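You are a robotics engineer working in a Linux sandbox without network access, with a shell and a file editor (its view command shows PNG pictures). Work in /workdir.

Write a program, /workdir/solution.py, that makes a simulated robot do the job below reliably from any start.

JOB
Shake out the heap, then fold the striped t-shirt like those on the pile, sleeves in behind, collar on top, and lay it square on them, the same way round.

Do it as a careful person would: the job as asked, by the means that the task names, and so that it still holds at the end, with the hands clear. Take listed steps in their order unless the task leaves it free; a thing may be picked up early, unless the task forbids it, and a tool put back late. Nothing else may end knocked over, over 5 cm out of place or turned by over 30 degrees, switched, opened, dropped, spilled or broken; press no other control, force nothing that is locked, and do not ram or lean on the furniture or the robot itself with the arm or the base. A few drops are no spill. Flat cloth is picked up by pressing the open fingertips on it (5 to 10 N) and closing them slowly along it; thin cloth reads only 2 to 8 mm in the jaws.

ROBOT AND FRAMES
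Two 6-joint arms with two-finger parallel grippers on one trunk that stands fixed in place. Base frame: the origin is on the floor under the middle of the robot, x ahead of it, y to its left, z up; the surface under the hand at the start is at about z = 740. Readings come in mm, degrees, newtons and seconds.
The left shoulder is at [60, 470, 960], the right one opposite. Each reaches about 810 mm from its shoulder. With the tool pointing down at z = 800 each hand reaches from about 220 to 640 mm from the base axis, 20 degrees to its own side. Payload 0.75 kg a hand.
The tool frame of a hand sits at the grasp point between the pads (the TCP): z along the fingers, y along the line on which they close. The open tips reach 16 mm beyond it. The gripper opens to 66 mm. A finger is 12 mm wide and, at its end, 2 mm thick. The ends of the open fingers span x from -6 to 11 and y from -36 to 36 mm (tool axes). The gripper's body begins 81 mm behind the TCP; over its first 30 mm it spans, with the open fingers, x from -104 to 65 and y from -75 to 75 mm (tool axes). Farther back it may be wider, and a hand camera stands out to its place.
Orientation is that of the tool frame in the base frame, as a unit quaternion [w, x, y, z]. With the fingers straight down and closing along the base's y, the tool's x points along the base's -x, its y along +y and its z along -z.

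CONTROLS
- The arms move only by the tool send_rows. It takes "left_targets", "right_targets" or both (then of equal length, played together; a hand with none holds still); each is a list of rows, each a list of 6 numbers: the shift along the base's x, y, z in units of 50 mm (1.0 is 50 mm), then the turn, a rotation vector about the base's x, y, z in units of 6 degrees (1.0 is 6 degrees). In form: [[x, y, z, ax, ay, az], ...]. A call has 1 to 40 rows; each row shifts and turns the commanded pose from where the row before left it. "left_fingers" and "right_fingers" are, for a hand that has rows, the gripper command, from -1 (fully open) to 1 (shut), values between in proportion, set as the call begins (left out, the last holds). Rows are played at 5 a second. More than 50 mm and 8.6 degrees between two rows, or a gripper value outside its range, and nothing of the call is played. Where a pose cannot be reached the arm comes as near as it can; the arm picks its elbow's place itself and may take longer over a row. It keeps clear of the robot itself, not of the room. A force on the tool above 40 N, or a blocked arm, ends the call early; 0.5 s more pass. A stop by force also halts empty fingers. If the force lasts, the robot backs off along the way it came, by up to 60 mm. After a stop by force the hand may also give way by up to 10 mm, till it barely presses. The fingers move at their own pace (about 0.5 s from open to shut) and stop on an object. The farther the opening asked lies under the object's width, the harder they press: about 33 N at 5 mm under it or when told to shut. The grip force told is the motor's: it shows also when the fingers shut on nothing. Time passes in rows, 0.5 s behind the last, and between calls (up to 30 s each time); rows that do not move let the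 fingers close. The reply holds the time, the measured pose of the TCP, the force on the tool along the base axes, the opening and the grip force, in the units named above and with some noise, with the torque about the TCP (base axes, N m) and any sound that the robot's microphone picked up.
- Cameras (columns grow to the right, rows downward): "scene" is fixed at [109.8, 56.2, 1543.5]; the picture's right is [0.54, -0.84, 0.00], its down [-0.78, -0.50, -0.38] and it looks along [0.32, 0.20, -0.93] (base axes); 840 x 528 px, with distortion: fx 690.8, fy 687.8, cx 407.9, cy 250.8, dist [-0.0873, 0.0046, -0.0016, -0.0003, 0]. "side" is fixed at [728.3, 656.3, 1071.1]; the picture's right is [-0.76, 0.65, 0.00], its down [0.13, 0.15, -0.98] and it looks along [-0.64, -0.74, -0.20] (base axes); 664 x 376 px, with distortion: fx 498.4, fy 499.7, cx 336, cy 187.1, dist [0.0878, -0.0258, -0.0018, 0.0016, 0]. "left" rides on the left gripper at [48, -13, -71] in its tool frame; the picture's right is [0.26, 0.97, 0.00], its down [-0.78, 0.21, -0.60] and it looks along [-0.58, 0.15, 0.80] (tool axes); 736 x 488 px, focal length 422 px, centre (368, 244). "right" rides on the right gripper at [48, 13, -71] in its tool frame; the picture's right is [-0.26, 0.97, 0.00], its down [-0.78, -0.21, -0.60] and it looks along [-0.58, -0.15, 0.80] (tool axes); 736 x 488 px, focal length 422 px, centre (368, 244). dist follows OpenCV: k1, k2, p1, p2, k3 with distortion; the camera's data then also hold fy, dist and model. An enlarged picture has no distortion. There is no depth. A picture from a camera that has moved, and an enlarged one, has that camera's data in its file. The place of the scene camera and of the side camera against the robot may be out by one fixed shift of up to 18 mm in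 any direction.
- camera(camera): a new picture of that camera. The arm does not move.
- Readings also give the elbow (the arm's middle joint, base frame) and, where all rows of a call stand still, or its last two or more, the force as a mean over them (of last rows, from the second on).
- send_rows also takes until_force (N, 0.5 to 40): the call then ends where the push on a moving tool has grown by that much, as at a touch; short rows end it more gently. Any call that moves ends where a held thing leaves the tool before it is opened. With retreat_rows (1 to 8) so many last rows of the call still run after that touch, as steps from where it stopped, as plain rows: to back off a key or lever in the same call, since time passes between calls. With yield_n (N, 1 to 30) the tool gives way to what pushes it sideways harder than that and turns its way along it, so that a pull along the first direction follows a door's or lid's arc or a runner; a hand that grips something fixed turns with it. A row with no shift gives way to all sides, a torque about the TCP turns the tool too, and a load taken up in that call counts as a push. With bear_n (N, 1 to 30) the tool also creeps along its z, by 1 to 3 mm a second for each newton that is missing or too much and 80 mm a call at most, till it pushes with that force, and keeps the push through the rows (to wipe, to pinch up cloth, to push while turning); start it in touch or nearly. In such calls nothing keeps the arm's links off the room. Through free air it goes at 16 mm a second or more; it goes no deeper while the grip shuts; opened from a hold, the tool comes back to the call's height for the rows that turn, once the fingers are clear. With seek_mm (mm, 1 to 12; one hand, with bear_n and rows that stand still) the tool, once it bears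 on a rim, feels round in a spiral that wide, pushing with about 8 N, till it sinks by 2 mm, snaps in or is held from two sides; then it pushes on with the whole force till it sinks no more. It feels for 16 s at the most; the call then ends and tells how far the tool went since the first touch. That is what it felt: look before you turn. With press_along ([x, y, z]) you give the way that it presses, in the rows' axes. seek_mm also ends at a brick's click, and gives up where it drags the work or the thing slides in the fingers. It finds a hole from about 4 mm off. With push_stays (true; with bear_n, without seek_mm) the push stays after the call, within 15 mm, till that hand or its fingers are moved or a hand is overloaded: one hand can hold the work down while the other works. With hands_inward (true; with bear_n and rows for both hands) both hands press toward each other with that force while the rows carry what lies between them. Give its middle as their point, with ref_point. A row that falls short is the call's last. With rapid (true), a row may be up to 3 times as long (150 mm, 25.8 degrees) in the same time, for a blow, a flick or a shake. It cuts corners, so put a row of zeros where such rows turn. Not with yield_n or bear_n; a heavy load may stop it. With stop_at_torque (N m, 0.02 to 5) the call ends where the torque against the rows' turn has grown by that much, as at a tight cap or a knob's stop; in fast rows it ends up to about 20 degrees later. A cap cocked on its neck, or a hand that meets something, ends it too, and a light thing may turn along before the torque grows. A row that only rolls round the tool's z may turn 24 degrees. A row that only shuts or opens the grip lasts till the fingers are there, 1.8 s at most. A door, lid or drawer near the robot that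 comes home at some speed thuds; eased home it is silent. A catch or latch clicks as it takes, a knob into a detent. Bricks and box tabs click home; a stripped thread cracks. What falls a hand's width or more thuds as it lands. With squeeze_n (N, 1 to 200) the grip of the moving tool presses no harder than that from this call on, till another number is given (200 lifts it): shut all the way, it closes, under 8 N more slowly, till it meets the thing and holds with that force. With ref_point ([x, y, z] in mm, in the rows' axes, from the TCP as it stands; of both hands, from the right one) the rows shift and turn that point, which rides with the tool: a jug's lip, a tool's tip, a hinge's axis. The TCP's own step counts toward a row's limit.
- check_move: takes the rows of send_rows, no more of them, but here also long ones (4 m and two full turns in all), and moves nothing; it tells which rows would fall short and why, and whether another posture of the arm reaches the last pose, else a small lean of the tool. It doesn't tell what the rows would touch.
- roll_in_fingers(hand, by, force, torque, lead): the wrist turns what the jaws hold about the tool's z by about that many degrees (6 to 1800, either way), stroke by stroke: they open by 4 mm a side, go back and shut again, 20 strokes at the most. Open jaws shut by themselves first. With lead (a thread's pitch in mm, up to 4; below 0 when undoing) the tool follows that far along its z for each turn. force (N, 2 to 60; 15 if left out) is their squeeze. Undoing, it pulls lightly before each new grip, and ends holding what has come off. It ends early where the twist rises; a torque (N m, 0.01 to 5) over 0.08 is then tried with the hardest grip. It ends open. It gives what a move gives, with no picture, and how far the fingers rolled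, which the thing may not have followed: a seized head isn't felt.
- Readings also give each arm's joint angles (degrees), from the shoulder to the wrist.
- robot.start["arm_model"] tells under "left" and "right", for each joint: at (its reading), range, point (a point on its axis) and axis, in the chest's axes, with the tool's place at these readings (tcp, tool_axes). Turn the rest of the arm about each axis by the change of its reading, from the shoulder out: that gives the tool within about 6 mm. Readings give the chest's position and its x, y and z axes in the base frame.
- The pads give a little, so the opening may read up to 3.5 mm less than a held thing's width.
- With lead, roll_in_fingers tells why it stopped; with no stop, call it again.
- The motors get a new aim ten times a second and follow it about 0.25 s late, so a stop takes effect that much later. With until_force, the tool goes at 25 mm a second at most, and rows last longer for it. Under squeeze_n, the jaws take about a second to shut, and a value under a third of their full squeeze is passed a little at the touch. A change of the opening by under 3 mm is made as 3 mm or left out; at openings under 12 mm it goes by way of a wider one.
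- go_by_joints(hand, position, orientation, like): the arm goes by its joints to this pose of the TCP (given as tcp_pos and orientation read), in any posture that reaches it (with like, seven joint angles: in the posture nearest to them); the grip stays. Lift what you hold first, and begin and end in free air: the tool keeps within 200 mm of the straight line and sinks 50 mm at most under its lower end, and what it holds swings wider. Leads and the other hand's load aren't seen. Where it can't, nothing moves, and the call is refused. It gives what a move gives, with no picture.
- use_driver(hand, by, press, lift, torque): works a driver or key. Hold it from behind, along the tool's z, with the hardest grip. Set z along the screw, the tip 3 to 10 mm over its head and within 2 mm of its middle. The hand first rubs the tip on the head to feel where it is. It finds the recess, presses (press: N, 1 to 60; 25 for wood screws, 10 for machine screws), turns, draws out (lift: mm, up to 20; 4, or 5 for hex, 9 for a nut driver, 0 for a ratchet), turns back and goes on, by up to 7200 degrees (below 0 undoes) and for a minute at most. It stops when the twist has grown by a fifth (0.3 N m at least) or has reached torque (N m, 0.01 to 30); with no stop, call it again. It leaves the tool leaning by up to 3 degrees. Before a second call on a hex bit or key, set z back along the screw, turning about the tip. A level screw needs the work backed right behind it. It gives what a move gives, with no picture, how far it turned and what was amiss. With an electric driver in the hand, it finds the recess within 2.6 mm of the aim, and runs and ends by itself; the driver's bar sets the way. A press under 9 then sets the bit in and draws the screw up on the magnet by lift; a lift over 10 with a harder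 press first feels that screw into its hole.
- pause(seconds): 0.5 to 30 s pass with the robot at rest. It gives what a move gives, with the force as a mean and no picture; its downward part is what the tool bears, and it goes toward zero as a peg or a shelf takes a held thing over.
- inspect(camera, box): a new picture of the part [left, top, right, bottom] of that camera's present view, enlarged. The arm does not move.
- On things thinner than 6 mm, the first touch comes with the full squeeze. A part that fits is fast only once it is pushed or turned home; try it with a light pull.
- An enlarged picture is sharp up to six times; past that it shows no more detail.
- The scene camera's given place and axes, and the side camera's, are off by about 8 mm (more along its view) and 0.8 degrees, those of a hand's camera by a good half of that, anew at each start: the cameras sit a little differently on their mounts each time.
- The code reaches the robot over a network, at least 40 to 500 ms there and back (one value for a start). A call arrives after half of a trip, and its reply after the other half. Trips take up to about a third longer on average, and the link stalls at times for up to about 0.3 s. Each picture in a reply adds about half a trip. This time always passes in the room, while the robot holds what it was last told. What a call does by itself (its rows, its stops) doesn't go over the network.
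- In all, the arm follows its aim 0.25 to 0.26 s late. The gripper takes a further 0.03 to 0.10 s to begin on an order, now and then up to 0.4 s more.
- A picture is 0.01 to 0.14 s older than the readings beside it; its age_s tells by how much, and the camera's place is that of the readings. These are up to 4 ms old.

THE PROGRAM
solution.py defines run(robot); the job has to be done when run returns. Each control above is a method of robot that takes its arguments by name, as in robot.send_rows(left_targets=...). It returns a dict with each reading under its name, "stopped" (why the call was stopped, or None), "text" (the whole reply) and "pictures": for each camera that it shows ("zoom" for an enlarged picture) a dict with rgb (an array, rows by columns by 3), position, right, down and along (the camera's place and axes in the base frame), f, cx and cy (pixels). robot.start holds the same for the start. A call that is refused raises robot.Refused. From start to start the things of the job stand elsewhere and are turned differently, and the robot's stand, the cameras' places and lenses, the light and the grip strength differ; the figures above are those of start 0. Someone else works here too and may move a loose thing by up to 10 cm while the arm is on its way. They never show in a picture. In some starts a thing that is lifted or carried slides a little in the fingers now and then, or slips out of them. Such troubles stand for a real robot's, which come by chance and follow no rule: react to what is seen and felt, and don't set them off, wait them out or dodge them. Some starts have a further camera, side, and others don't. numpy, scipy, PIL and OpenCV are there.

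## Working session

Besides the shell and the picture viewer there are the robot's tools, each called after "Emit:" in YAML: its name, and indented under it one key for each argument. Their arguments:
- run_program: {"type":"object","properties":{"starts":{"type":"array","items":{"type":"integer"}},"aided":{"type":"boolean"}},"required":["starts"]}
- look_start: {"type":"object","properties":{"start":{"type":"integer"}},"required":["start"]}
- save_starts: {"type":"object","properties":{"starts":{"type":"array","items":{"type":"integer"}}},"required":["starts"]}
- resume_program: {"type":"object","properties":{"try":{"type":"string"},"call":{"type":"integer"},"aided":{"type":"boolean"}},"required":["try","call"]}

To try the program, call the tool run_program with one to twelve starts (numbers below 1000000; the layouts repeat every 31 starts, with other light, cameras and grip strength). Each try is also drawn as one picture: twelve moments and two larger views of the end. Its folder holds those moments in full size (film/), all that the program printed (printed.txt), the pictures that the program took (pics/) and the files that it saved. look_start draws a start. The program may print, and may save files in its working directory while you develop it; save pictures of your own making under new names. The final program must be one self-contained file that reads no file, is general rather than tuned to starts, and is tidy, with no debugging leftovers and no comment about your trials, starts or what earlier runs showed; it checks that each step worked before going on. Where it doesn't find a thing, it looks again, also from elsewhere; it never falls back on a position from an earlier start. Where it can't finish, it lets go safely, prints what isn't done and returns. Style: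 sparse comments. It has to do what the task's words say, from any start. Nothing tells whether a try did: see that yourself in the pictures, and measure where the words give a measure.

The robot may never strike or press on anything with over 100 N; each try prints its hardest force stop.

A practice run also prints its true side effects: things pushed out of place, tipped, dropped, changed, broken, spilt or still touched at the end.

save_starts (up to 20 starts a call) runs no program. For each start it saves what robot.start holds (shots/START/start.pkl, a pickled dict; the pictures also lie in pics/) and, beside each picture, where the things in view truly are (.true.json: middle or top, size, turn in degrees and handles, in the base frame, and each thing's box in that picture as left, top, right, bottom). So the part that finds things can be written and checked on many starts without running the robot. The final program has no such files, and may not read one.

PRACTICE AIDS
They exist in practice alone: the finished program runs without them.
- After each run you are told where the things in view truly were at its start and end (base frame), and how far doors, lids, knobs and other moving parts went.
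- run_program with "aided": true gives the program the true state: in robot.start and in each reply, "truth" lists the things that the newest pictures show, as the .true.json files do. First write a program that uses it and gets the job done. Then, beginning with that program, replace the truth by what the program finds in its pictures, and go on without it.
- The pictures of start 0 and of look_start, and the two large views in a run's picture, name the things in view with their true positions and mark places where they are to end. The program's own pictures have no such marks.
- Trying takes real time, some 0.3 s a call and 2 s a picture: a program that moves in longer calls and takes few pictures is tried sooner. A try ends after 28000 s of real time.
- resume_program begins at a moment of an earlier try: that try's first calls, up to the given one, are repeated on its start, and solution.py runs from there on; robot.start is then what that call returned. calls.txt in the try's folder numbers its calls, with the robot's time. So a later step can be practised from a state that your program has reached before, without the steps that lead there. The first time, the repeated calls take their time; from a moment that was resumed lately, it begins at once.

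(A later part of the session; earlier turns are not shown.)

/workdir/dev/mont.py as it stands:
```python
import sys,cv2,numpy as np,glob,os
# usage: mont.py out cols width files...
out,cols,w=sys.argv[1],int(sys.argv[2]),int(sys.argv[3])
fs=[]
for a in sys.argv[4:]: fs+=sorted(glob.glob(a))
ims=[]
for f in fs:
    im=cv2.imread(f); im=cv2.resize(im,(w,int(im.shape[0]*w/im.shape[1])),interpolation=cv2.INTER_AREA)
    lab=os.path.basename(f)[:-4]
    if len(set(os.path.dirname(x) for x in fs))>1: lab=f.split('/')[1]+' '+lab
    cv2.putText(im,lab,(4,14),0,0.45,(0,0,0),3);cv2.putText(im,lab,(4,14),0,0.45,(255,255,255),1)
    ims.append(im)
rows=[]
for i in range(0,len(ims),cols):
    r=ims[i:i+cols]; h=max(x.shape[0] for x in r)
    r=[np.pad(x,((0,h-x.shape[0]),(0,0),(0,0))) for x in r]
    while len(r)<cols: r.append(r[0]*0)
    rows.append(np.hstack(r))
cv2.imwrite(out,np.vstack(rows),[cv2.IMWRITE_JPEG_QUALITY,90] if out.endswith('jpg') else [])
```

View /workdir/view/m.jpg

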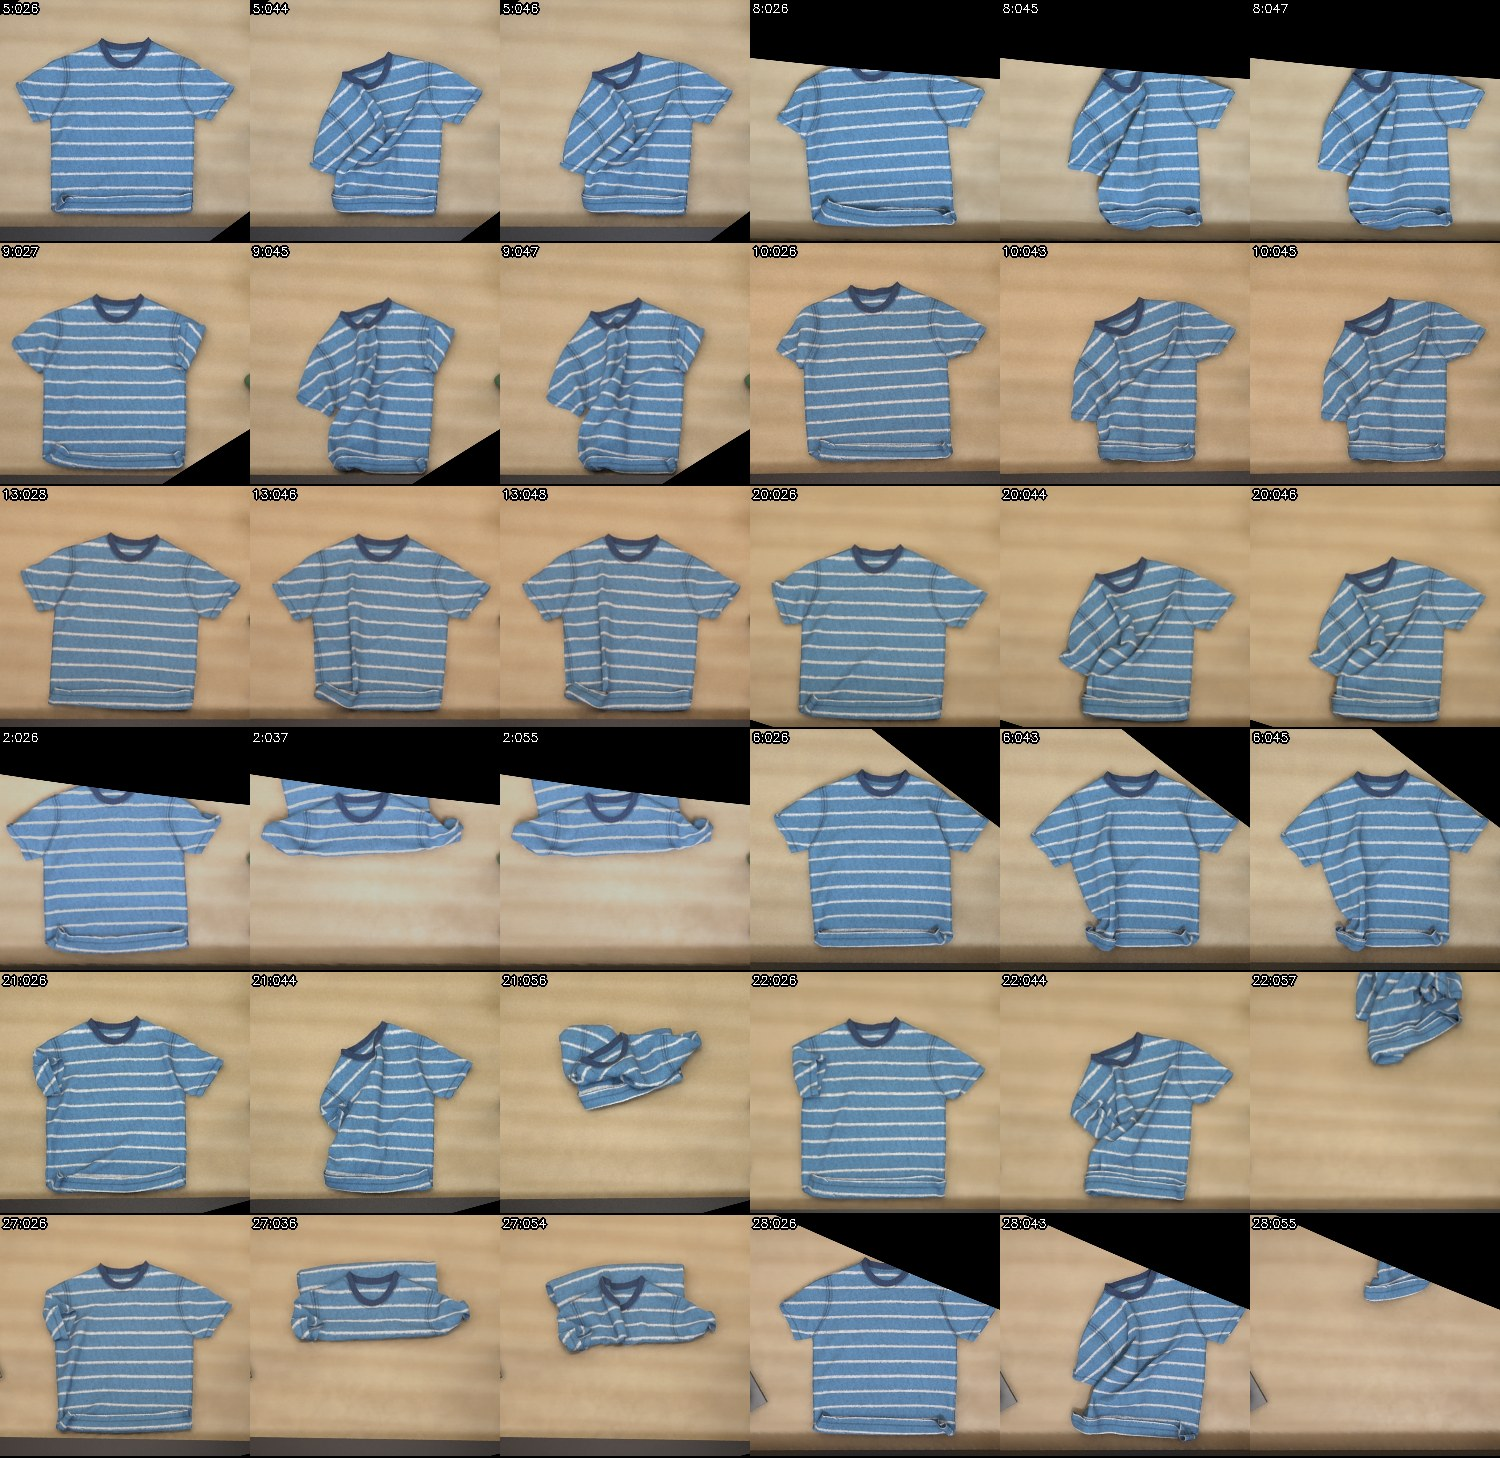

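```bash
cd /workdir; for s in 5 8 9 10 13 20 2; do echo == $s; grep -E "^(pile|push|strip)" runs/010_start$s/log.txt | cut -c1-95; done; python3 dev/mont.py view/m.jpg 4 400 runs/010_start8/pics/04[7-9]_scene.png runs/010_start8/pics/05*_scene.png  runs/010_start8/pics/0[67]*_scene.png
```

```text
== 5
strip t=68.0 real=567 l:[ 410.  321. 1070.] e[10. -9. 20.] F[ 1. -2. -6.] w21.9 g0 r:[ 403. -32
pile [372.0, 438.0, 801.0] -95.0
push -99.35001125612693 offset 13.439940731655051
pushed t=79.1 real=584 l:[340. 326. 766.] e[ 2. -2. 28.] F[11.  1. -8.] w65.9 g0 r:[ 403. -325.
pile [324.0, 235.0, 792.0] -94.0
push 81.19656956437589 offset -17.58192435314495
pushed t=122.3 real=868 l:[342. 324. 742.] e[-3. -2.  4.] F[  6. -11.   2.] w65.9 g0 r:[ 299. -
== 8
strip t=79.1 real=596 l:[ 409.  320. 1066.] e[  9. -10.  16.] F[13. -6.  4.] w22.1 g0 r:[ 406. 
pile [320.0, 440.0, 801.0] -88.0
push -89.74637130051309 offset 1.2080917024390485
pushed t=91.2 real=614 l:[323. 322. 762.] e[-4. -3. 24.] F[-8.  3.  1.] w65.5 g0 r:[ 407. -322.
pile [322.0, 235.0, 792.0] -94.0
push 91.55896548083217 offset 8.559394981678283
pushed t=134.5 real=721 l:[330. 328. 743.] e[-2.  1.  5.] F[  9. -11.  -6.] w65.5 g0 r:[ 300. -
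== 9
strip t=81.2 real=651 l:[ 407.  318. 1067.] e[  7. -12.  17.] F[ 9. -5.  2.] w22.0 g0 r:[ 405. 
pile [342.0, 409.0, 801.0] -99.0
push -90.52084736499626 offset -7.938659041694325
pushed t=94.4 real=673 l:[317. 323. 762.] e[ 0. -6. 24.] F[10.  0. -8.] w65.9 g0 r:[ 406. -322.
pile [317.0, 228.0, 797.0] -97.0
push 90.13597520450045 offset -1.8511050050226368
pushed t=141.1 real=762 l:[318. 285. 743.] e[ -5. -12.   5.] F[  3. -21.   9.] w65.9 g0 r:[ 299
== 10
strip t=68.1 real=566 l:[ 404.  316. 1071.] e[  4. -14.  21.] F[16. -8.  6.] w21.9 g0 r:[ 411. 
pile [379.0, 439.0, 801.0] -78.0
push -109.29652126562142 offset 48.05854791105994
pushed t=78.4 real=583 l:[365. 316. 761.] e[-8. -8. 23.] F[ 6.  1. -7.] w66.0 g0 r:[ 412. -322.
pile [396.0, 225.0, 792.0] -88.0
push 87.54199568026674 offset 4.357114512780292
pushed t=113.1 real=670 l:[407. 319. 745.] e[  0. -10.   7.] F[ 11. -15.  14.] w65.6 g0 r:[ 298
== 13
strip t=85.7 real=611 l:[ 407.  316. 1074.] e[  7. -14.  24.] F[13. -7.  7.] w22.0 g0 r:[ 405. 
pile [357.0, 420.0, 801.0] -79.0
push -104.37260967120916 offset 38.07827624869024
pushed t=98.9 real=633 l:[358. 322. 768.] e[-5. -7. 30.] F[-0.  4.  2.] w66.0 g0 r:[ 405. -329.
pile [308.0, 235.0, 798.0] -102.0
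push 75.66500780574127 offset -3.6027925849241926
pushed t=147.4 real=761 l:[399. 283. 741.] e[ 23. -25.   3.] F[  8. -20.  33.] w66.0 g0 r:[ 298
== 20
strip t=72.6 real=599 l:[ 409.  320. 1068.] e[  9. -10.  18.] F[10. -5.  1.] w22.0 g0 r:[ 406. 
pile [396.0, 425.0, 801.0] -99.0
push -104.99998489551504 offset 20.375212854977207
pushed t=83.8 real=615 l:[345. 334. 761.] e[ 0. -4. 23.] F[ 9.  0. -8.] w65.5 g0 r:[ 407. -323.
pile [357.0, 236.0, 797.0] -96.0
push 85.840707346477 offset -10.816726646000609
pushed t=122.0 real=721 l:[363. 318. 742.] e[-5.  3.  4.] F[ 7. -9. -4.] w65.9 g0 r:[ 300. -402
== 2
strip t=82.8 real=619 l:[ 406.  325. 1055.] e[ 6. -5.  5.] F[13. -6.  4.] w22.0 g0 r:[ 408. -32
pile [311.0, 448.0, 801.0] -84.0
push -89.56916046192352 offset 4.126886993006211
pushed t=93.4 real=647 l:[326. 327. 753.] e[-3. -1. 15.] F[-5.  4.  4.] w65.7 g0 r:[ 407. -327.
pile [315.0, 220.0, 801.0] -93.0
push 89.50508600525419 offset 6.66614660047996
pushed t=131.8 real=950 l:[328. 333. 746.] e[-2. -2.  8.] F[ 8. -9. -7.] w65.7 g0 r:[ 304. -394
```

View /workdir/view/m.jpg

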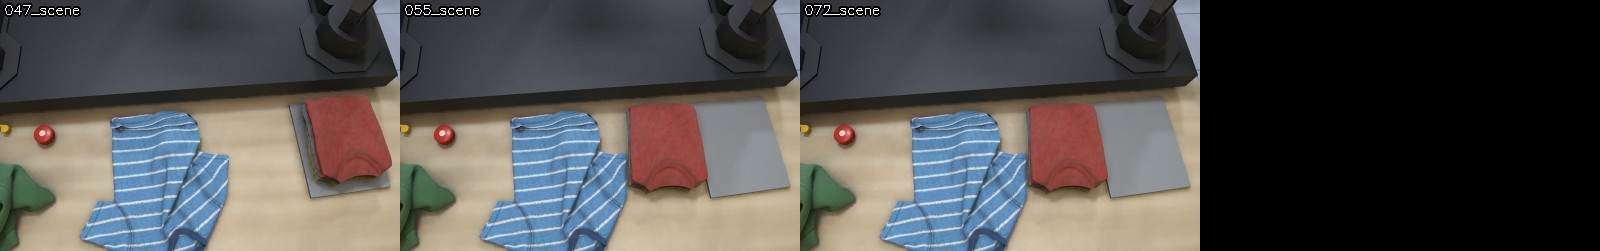

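```bash
cd /workdir; ls; ls dev; cat dev/base.py
```

```text
dev
pics
runs
shots
solution.py
start0
view
base.py
e2.py
e3.py
e4.py
e5.py
e6.py
fake.py
heap.py
lay.py
mont.py
plate.py
prim.py
prim2.py
sheet.py
show.py
import time
import numpy as np
import cv2
from scipy.spatial.transform import Rotation as Rot

np.set_printoptions(suppress=True, precision=0, linewidth=200)
TABLE = 740.0
HANDS = ("left", "right")
SIDE = {"left": 1.0, "right": -1.0}
DOWN = np.diag([-1.0, 1.0, -1.0])
UP = np.array([0, 0, 1.0])
TIP = 16.0


def unit(v):
    v = np.asarray(v, float)
    return v / (np.linalg.norm(v) + 1e-12)


def heading(v):
    return float(np.degrees(np.arctan2(v[1], v[0])))


def way(a):
    return np.array([np.cos(np.radians(a)), np.sin(np.radians(a)), 0.0])


def wrap(a, span=360.0):
    return (a + span / 2) % span - span / 2


def quat_matrix(q):
    return Rot.from_quat([q[1], q[2], q[3], q[0]]).as_matrix()


def tool(yaw=0.0, lean=0.0, toward=0.0):
    """Tool turned by yaw about the vertical, its tip leaning by lean toward the heading."""
    axis = way(toward - 90)
    return Rot.from_rotvec(axis * np.radians(lean)).as_matrix() @ Rot.from_euler("z", yaw, degrees=True).as_matrix() @ DOWN


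def shoulder(h):
    return np.array([60.0, 470.0 * SIDE[h], 960.0])


def margin(h, tip, R):
    """How far (about mm) the pose of the fingertips lies inside the arm's reach."""
    w = np.asarray(tip, float) - R[:, 2] * (199.7 + TIP) - shoulder(h)
    r, d = np.hypot(w[0], w[1]), np.linalg.norm(w)
    if d > 604:
        return 604 - d
    upper = np.arctan2(r, w[2]) - np.arccos(np.clip((305.9 ** 2 + d * d - 300 ** 2) / (2 * 305.9 * d), -1, 1))
    out = unit([w[0], w[1], 0])
    fore = unit(w - 305.9 * (np.sin(upper) * out + np.cos(upper) * UP))
    bend = np.degrees(np.arccos(np.clip(fore @ R[:, 2], -1, 1)))
    return min(604 - d, (81.3 - np.degrees(upper)) * 2.0, (126 - bend) * 3.0, r - 120)


def upright(h, tip, yaw, need=12, least=0):
    """The most upright tool pose at this yaw that reaches the point, leaning away from the shoulder."""
    out = heading(np.asarray(tip) - shoulder(h))
    for lean in range(least, 75, 3):
        R = tool(yaw, lean, out)
        if margin(h, tip, R) >= need:
            break
    return R


def level(h, tip, yaw, need=10, prefer=0, slack=60):
    """A pose with both fingertips level that reaches the point, as near as can be to this yaw and lean."""
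    best = None
    for dy in range(-slack, slack + 1, 5):
        for lean in range(-36, 37, 3):
            R = tool(yaw + dy, lean, yaw + dy)
            cost = abs(dy) * 1.5 + abs(lean - prefer) + 50 * max(0, need - margin(h, tip, R))
            if best is None or cost < best[0]:
                best = (cost, R)
    return best[1]


LOG = open("log.txt", "w")
def log(*a):
    print(*a, file=LOG, flush=True)


class Bot:
    """Poses are those of the fingertips."""
    def __init__(self, robot):
        self.robot = robot
        self.last = robot.start
        self.sync()
        self.t0 = time.time()

    def sync(self, hands=HANDS):
        self.cmd = dict(getattr(self, "cmd", {}), **{h: (self.pos(h), self.rot(h)) for h in hands})

    def pos(self, h):
        return np.array(self.last[h + "_tcp_pos"], float) + self.rot(h)[:, 2] * TIP

    def rot(self, h):
        return quat_matrix(self.last[h + "_orientation"])

    def path(self, points, step=45, turn=8, fingers={}, **kw):
        rows = {h: [] for p in points for h in p if h in HANDS}
        for goals in points:
            n = 1
            for h in rows:
                p0, R0 = self.cmd[h]
                p, R = goals.get(h, self.cmd[h])
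                n = max(n, np.linalg.norm(np.asarray(p) - p0) / goals.get("step", step), np.degrees(Rot.from_matrix(R @ R0.T).magnitude()) / turn)
            n = int(np.ceil(n - 1e-6))
            for h in rows:
                p0, R0 = self.cmd[h]
                p, R = goals.get(h, self.cmd[h])
                p = np.asarray(p, float)
                w = Rot.from_matrix(R @ R0.T).as_rotvec()
                tcp = [p0 + (p - p0) * k / n - (Rot.from_rotvec(w * k / n).as_matrix() @ R0)[:, 2] * TIP for k in range(n + 1)]
                rows[h] += [list(d / 50) + list(np.degrees(w) / n / 6) for d in np.diff(tcp, axis=0)]
                self.cmd[h] = (p, R)
        for h, f in fingers.items():
            kw[h + "_fingers"] = f
        n = len(next(iter(rows.values())))
        for i in range(0, n, 40):
            self.send(**{h + "_targets": r[i:i + 40] for h, r in rows.items()}, **kw)
            if self.last["stopped"]:
                self.sync(rows)
                break
        return self.last

    def move(self, **kw):
        return self.path([{h: kw.pop(h) for h in HANDS if h in kw}], **kw)

    def send(self, **kw):
        self.last = self.robot.send_rows(**kw)
        if self.last["stopped"] or "out of reach" in self.last["text"]:
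            self.say('!!')
            self.sync([h for h in HANDS if h + "_targets" in kw and (self.last["stopped"] or h + " hand out of reach" in self.last["text"])])
        return self.last

    def still(self, hands, n, **kw):
        return self.send(**{h + "_targets": [[0] * 6] * n for h in hands}, **kw)

    def grip(self, hands, f, n=1, **kw):
        return self.still(hands, n, **{h + "_fingers": f for h in hands}, **kw)

    def say(self, tag=""):
        r = self.last
        log(f"{tag} t={r['t']} real={time.time()-self.t0:.0f}", *[f"{h[0]}:{self.pos(h)} e{self.pos(h)-self.cmd[h][0]} F{np.array(r[h+'_ft_force'])} w{r[h+'_gripper_width']} g{r[h+'_grasp_force']:.0f}" for h in HANDS])
        extra = [l[:170] for l in r['text'].split('\n') if not l.startswith(('t:', 'left_', 'right_', 'chest', 'left joints', 'right joints', 'stops so'))]
        if extra: log('   ', extra)
        s = shirt(r)
        if s: log('    hem', *np.array(s['own_corners'][:2]), 'slv', *np.array(s['own_corners'][2:]), 'neck', np.array(s['neck']), s['lies_open'], s['top_z'])

    def snap(self, *cams):
        for c in cams:
            self.robot.camera(camera=c)

    def park(self, hands=HANDS):
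        self.move(**{h: ([300, 470 * SIDE[h], 1120], tool(0)) for h in hands})


def shirt(r):
    for t in r.get('truth') or []:
        if t['name'].startswith('striped'):
            return t
```

```bash
cd /workdir; cat dev/prim.py dev/prim2.py dev/e6.py
```

```text
def pinch(b, goals, opening=40, hover=60, fast=False):
    hands = list(goals)
    f = 1 - 2 * opening / 66
    b.path([{h: (p + UP * hover, R) for h, (p, R) in goals.items()}, {h: (p + UP * 10, R) for h, (p, R) in goals.items()}], fingers={h: f for h in hands})
    b.move(**{h: (p - UP * 8, R) for h, (p, R) in goals.items()}, step=10); b.say('press')
    if fast:
        b.move(**{h: (p - UP * 9, R) for h, (p, R) in goals.items()}, step=0.2, fingers={h: 1 for h in hands})
    else:
        b.grip(hands, 1, 1)
    b.say('shut')


def flat(p, z=741):
    return np.array([p[0], p[1], z], float)


def release(b, hands, opening=35, back=None, rise=70):
    b.grip(hands, 1 - 2 * opening / 66)
    b.move(**{h: (b.cmd[h][0] + UP * rise + (back[h] if back else 0), b.cmd[h][1]) for h in hands})


def two(x, w, z, lean=30, yaw=45, y0=0):
    return {h: (np.array([x, y0 + w * SIDE[h], z], float), tool(-yaw * SIDE[h], lean, -yaw * SIDE[h])) for h in HANDS}


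def look(b, tag):
    b.move(**two(400, 330, 1050, 0, 0)); b.snap('scene'); b.say(tag)


def frame(b):
    s = shirt(b.last)
    H0, H1, A, B = [flat(p) for p in s['own_corners']]
    neck = flat(s['neck'])
    u = unit((H0 + H1) / 2 - neck)
    v = np.cross(UP, u)
    return neck, u, v, {'left': H0, 'right': H1}, {'left': B, 'right': A}


def arc(h, p, q, R0, R1, n=6, rise=None, end=14):
    pts = []
    d = np.linalg.norm(q - p)
    rise = d * 0.42 if rise is None else rise
    w = Rot.from_matrix(R1 @ R0.T).as_rotvec()
    for k in range(1, n + 1):
        a = np.pi * k / n
        s = (1 - np.cos(a)) / 2
        pts.append((p + (q - p) * s + UP * (rise * np.sin(a) + end * k / n), Rot.from_rotvec(w * k / n).as_matrix() @ R0))
    return pts


def carry(b, goals, n=6):
    arcs = {h: arc(h, b.cmd[h][0] * [1, 1, 0] + UP * 745, q, b.cmd[h][1], R, n, end=6) for h, (q, R) in goals.items()}
    b.path([{h: arcs[h][k] for h in arcs} for k in range(n)], step=30); b.say('carried')



def pair(x, w, z, yl, yr, lean=0, ll=None, y0=0):
    ll = -45 if ll is None else ll
    while lean < 72 and margin('left', [x, y0 + w, z], tool(yl, lean, ll)) < 12:
        lean += 2
    return {'left': (np.array([x, y0 + w, z], float), tool(yl, lean, ll)), 'right': (np.array([x, y0 - w, z], float), tool(yr, lean, -ll))}


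def shake(b, make, z, depth, times=2):
    top = make(z); low = {h: (p - UP * depth, R) for h, (p, R) in top.items()}
    b.path([low, low, top, top] * times, step=150, turn=24, rapid=True); b.say('shaken')


def aim(h, tip, yaw, lean=(0, 0), need=8, most=36):
    """Pose at this yaw whose lean vector is nearest to the wanted one and that reaches the point."""
    best = None
    for lx in range(-most, most + 1, 3):
        for ly in range(-most, most + 1, 3):
            a = np.hypot(lx, ly)
            cost = np.hypot(lx - lean[0], ly - lean[1])
            if a > most or (best and cost > best[0]): continue
            R = tool(yaw, a, heading([lx, ly]))
            cost += 20 * max(0, need - margin(h, tip, R))
            if best is None or cost < best[0]: best = (cost, R)
    return best[1]


class Fr:
    def __init__(s, b):
        t = shirt(b.last)
        H0, H1 = flat(t['own_corners'][0]), flat(t['own_corners'][1])
        s.o = (H0 + H1) / 2; s.v = unit(H0 - H1); s.u = np.cross(s.v, UP)
        n = flat(t['neck'])
        if (n - s.o) @ s.u < 0: s.u = -s.u
        s.u = unit(n - s.o); s.v = np.cross(UP, s.u) * np.sign(s.u[0])
        s.L = np.linalg.norm(n - s.o); s.yaw = heading(s.v) - 90
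        s.neck = n
        log('frame', s.o, s.u * 100, s.L)
    def __call__(s, a, v, z=0):
        return s.o + s.u * a + s.v * v + UP * z


def thing(b, name):
    for t in b.last.get('truth') or []:
        if name in t['name']: return t


def blue(b, z=750):
    p = b.robot.camera(camera='scene')['pictures']['scene']
    X, Y = np.meshgrid(np.arange(170, 700, 2.), np.arange(-280, 300, 2.), indexing='ij')
    d = np.stack([X, Y, X * 0 + z], -1) - p['position']; x = d @ p['right'] / (d @ p['along']); y = d @ p['down'] / (d @ p['along'])
    k = p['dist']; r2 = x * x + y * y; f = 1 + k[0] * r2 + k[1] * r2 * r2
    im = cv2.remap(p['rgb'], (x * f * p['f'] + p['cx']).astype('f4'), (y * f * p['fy'] + p['cy']).astype('f4'), cv2.INTER_LINEAR).astype(float)
    m = cv2.morphologyEx((im[..., 2] > im[..., 0] * 1.25 + 5).astype('u1'), cv2.MORPH_CLOSE, np.ones((7, 7)))
    m = cv2.morphologyEx(m, cv2.MORPH_OPEN, np.ones((5, 5))) > 0
    return np.stack([X[m], Y[m], X[m] * 0 + 741], 1)


def bundle(b, F):
    b.move(**two(400, 330, 1050, 0, 0))
    pts = blue(b); b.say('bundle')
    f = F.u * np.sign(F.u[0])
    a, v = pts @ f, pts @ F.v
    v0, v1 = np.percentile(v, [3, 97]); mid = abs(v - (v0 + v1) / 2) < 40
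    a0, a1 = np.percentile(a[mid], [1, 99])
    log('bundle', a0, a1, v0, v1)
    return (lambda s, w: f * s + F.v * w + UP * 741), a0, a1, v0, v1


def pile_pose(b):
    b.move(left=([300, 700, 1050], tool(0))); b.snap('scene')
    t = thing(b, 'red t')
    if not t:
        b.move(left=([250, 450, 1100], tool(0))); b.snap('left'); t = thing(b, 'red t')
    log('pile', t['centre'], t['yaw'])
    return flat(t['centre'], 740), t['yaw'] + 90


def push(b, c0, a0, c1, a1, k, rho=105, z=-2):
    h = 'left'
    turn = np.radians(a1 - a0); d = c1 - c0
    rel = heading(d) - (a0 + a1) / 2
    n = np.array([np.cos(np.radians(rel)), np.sin(np.radians(rel))])
    off = rho ** 2 * turn / np.linalg.norm(d)
    s = (off + k * 107.5 * n[0]) / n[1]
    log('push', rel, 'offset', s); s = np.clip(s, max(-85, 305 - min(c0[0], c1[0])), 85)
    def at(f, gap=0, dz=0):
        a = a0 + (a1 - a0) * f
        c = c0 + (way(heading(d) + (f - 1) * (a1 - a0) / 2) * np.linalg.norm(d) * (np.sin(f * turn / 2) / np.sin(turn / 2) if abs(turn) > 1e-3 else f))
        return {h: (c + way(a) * s + way(a + 90) * k * (107.5 + 6 + gap) + UP * (z + dz), tool(a - 90, 25, a - 90 * k))}
    b.path([at(0, 40, 130), at(0, 22, 20)], fingers={h: -1})
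    b.path([at(0, 22)], step=10)
    b.path([at(0)] + [at(f) for f in np.linspace(0, 1, 5)[1:]], step=20); b.say('pushed')
    b.path([at(1, 25, 10), at(1, 45, 140)])


def under(b, F, h, v0, v1, a0=24, a1=372):
    k = SIDE[h]; o = HANDS[h == 'left']
    P = {h: F(a1, v1 * k), o: F(a0, v0 * k)}
    pinch(b, {g: (P[g], level(g, P[g], F.yaw, slack=30, need=6)) for g in HANDS}, opening=34)
    pts = [(-60, 70), (-145, 140), (-125, 105), (-55, 42), (-8, 18)]
    b.path([{g: (P[g] + F.v * k * w + UP * z, aim(g, P[g] + F.v * k * w + UP * z, F.yaw, (0, -k * 25 * (i > 1)), most=60 if z > 80 else 36)) for g in HANDS} for i, (w, z) in enumerate(pts)], step=30); b.say('under')
    release(b, HANDS, 22)


def duo(c, a, s, w, z, yaw, lean):
    out = {}
    for h in HANDS:
        k = SIDE[h]; p = c + way(a) * s + way(a + 90) * w * k + UP * z
        l = way(a) * lean[0] - way(a + 90) * lean[1] * k
        out[h] = (p, aim(h, p, a - yaw * k, tuple(l[:2]), most=72 if p[2] > 900 else 48 if p[2] > 810 else 36))
    return out


def grab(b, F, a, w, yaw, prefer):
    P = {h: F(a, w * SIDE[h]) for h in HANDS}
    pinch(b, {h: (P[h], level(h, P[h], F.yaw - yaw * SIDE[h], prefer=prefer, slack=10)) for h in HANDS}, opening=40)


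def run(robot):
    b = Bot(robot)
    s = shirt(robot.start)
    A, B = np.array(s['own_corners'][2]), np.array(s['own_corners'][3])
    c = np.array(s['centre'])
    kind, v0, v1, w = {445: ('S1', 94, 94, 55), 454: ('S1', 85, 85, 62), 412: ('S2', 94, 94, 72), 376: ('S2', 75, 94, 72), 441: ('S2', 80, 90, 60), 371: ('S1r', 85, 85, 52),
                       472: ('S3', 94, 94, 72), 483: ('S2', 85, 85, 65), 421: ('corner', 88, 88, 62), 437: ('S1t', 85, 85, 60), 453: ('S3f', 94, 94, 65), 456: ('fix', 94, 94, 65)}[int(round(c[0]))]
    log('variant', kind, v0, v1, w)
    A = A + unit((c-A)*[1,1,0])*14; B = B + unit((c-B)*[1,1,0])*10
    ya, yb = wrap(heading(A-c), 180), wrap(heading(B-c), 180)
    pinch(b, {'left': (B, upright('left', B, yb)), 'right': (A, upright('right', A, ya))}, hover=130, opening=40)
    hang = lambda x, z, lean=25, w=205: pair(x, w, z, -90, -90, lean, -60)
    b.path([{h: (b.cmd[h][0] + UP * 100, b.cmd[h][1]) for h in HANDS}, hang(430, 1190)]); b.say('high')
    shake(b, lambda z: hang(430, z), 1190, 140)
    b.path([hang(540, 1040), hang(290, 770, 10)]); b.say('laid')
    release(b, HANDS, 50)
    look(b, 'first')
    neck, u, v, H, S = frame(b)
    v = unit(H['left'] - H['right']); u = np.cross(v, UP)
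    P = {h: H[h] - u * 14 - v * SIDE[h] * 20 for h in HANDS}
    pinch(b, {h: (P[h], level(h, P[h], 0)) for h in HANDS})
    hem = lambda x, z, lean=30: pair(x, 136, z, -30, 30, lean, -30)
    b.path([hem(400, 900, 15), hem(420, 1260)]); b.say('high')
    shake(b, lambda z: hem(420, z), 1260, 100, 1)
    b.path([hem(675, 1230), hem(680, 1160), hem(275, 800, 10), hem(232, 762, 0)]); b.say('laid')
    release(b, HANDS)
    look(b, 'second'); F = Fr(b)
    top = UP * 71
    if kind.startswith('S3'):
        grab(b, F, 203, 125, 90, 10)
        b.path([duo(F.o, F.yaw, 203 + d, 127, z, 90, (15, 10)) for d, z in [(60, 80), (185, 215), (165, 170), (35, 50), (-22, 18)]], step=35)
        release(b, HANDS, 24); look(b, 'crossed'); F.o = F.o - F.u * 35
        for h in HANDS:
            under(b, F, h, v0, v1, 222, 385)
    else:
        for h in HANDS:
            under(b, F, h, v0, v1)
    look(b, 'strip')
    F.o = F.o - F.v * 4
    moved = kind in ('S1', 'S2', 'S1r', 'S3')
    if moved:
        c0, a0 = pile_pose(b)
        push(b, c0, a0, np.array([325, F.o[1] + 224, 740.]), 0, 1)
        c, a = pile_pose(b); c = c + top
    else:
        c, a = F(300, 0), F.yaw
    if kind == 'S2':
        grab(b, F, 388, w, 50, 30)
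        b.path([duo(F.o, F.yaw, s, w + 2, z, 50, (15, 28)) for s, z in [(340, 100), (200, 490)]], step=40); b.snap('side')
        b.path([duo(c, a, s, w + 2, z, 50, (0, 28)) for s, z in [(72, 405), (74, 368), (-112, 185), (-60, 175), (20, 125), (68, 55), (80, 24)]], step=35); b.say('placed')
    elif kind == 'S3':
        grab(b, F, 388, w, 50, 30)
        b.path([duo(F.o, F.yaw, s, w + 2, z, 50, (15, 28)) for s, z in [(350, 100), (240, 290)]], step=40); b.snap('side')
        b.path([duo(c, a, s, w + 2, z, 50, (0, 28)) for s, z in [(-120, 225), (-118, 180), (20, 70), (80, 24)]], step=35); b.say('placed')
    else:
        a1 = 222 if kind == 'S3f' else 203
        grab(b, F, a1, w, 90, 30)
        ww = w + (10 if kind == 'S1t' else 2)
        if moved:
            lift = [duo(F.o, F.yaw, s, ww, z, 90, (10, 32)) for s, z in [(265, 90), (340, 320)]]
            lay = [duo(c, a, s, ww, z, 90, (15, 32)) for s, z in [(125, 250), (118, 205), (0, 85), (-98, 22)]]
            if kind == 'S1r':
                b.path(lift + lay[:3], step=130, turn=24, rapid=True); b.path(lay[3:], step=35)
            else:
                b.path(lift, step=35); b.snap('side'); b.path(lay, step=35)
        else:
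            pts = [(60, 80), (190, 172), (150, 140), (30, 50), (-20, 18)] if kind == 'corner' else [(60, 80), (190, 260), (195, 200), (80, 85), (-20, 18)]
            b.path([duo(F.o, F.yaw, a1 + d, ww, z, 90, (15, 32)) for d, z in pts], step=35)
        b.say('placed')
    release(b, HANDS, 24)
    b.move(right=([300, -400, 1100], tool(0)))
    b.move(left=([300, 700, 1050], tool(0))); b.snap('scene', 'side'); b.say('bundle')
    h = 'left'
    if kind == 'fix':
        for h in HANDS:
            k = SIDE[h]; P = F(350, 88 * k)
            pinch(b, {h: (P, level(h, P, F.yaw, slack=10, need=4))}, opening=34)
            b.path([{h: (P + F.v * k * d + UP * z, aim(h, P + F.v * k * d + UP * z, F.yaw, (0, -k * 25)))} for d, z in [(-30, 45), (-70, 70), (-45, 35), (-10, 20)]], step=30)
            release(b, [h], 22); b.move(**{h: two(400, 330, 1050, 0, 0)[h]})
        b.snap('scene')
    if kind == 'corner':
        c, a = pile_pose(b)
        P = F(190, 68)
        pinch(b, {h: (P, level(h, P, F.yaw + 45, slack=10, need=4))})
        f, l = way(a), way(a + 90); goal = c - f * 95 + l * 72 + top
        d = unit(-f * 229 + l * 189)
        pts = [(P + UP * 30, F.yaw), (goal - d * 330 - UP * 20, a), (goal - d * 270 + UP * 45, a), (goal - d * 150 + UP * 35, a), (goal + UP * 20, a)]
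        b.path([{h: (p, aim(h, p, y + 45, tuple(-d[:2] * 15)))} for p, y in pts], step=30); b.say('dragged')
        release(b, [h], 24); pile_pose(b)
    if moved:
        push(b, c - top, a, c0, a0, -1)
        b.move(left=([300, 760, 1050], tool(0))); b.snap('scene')
```

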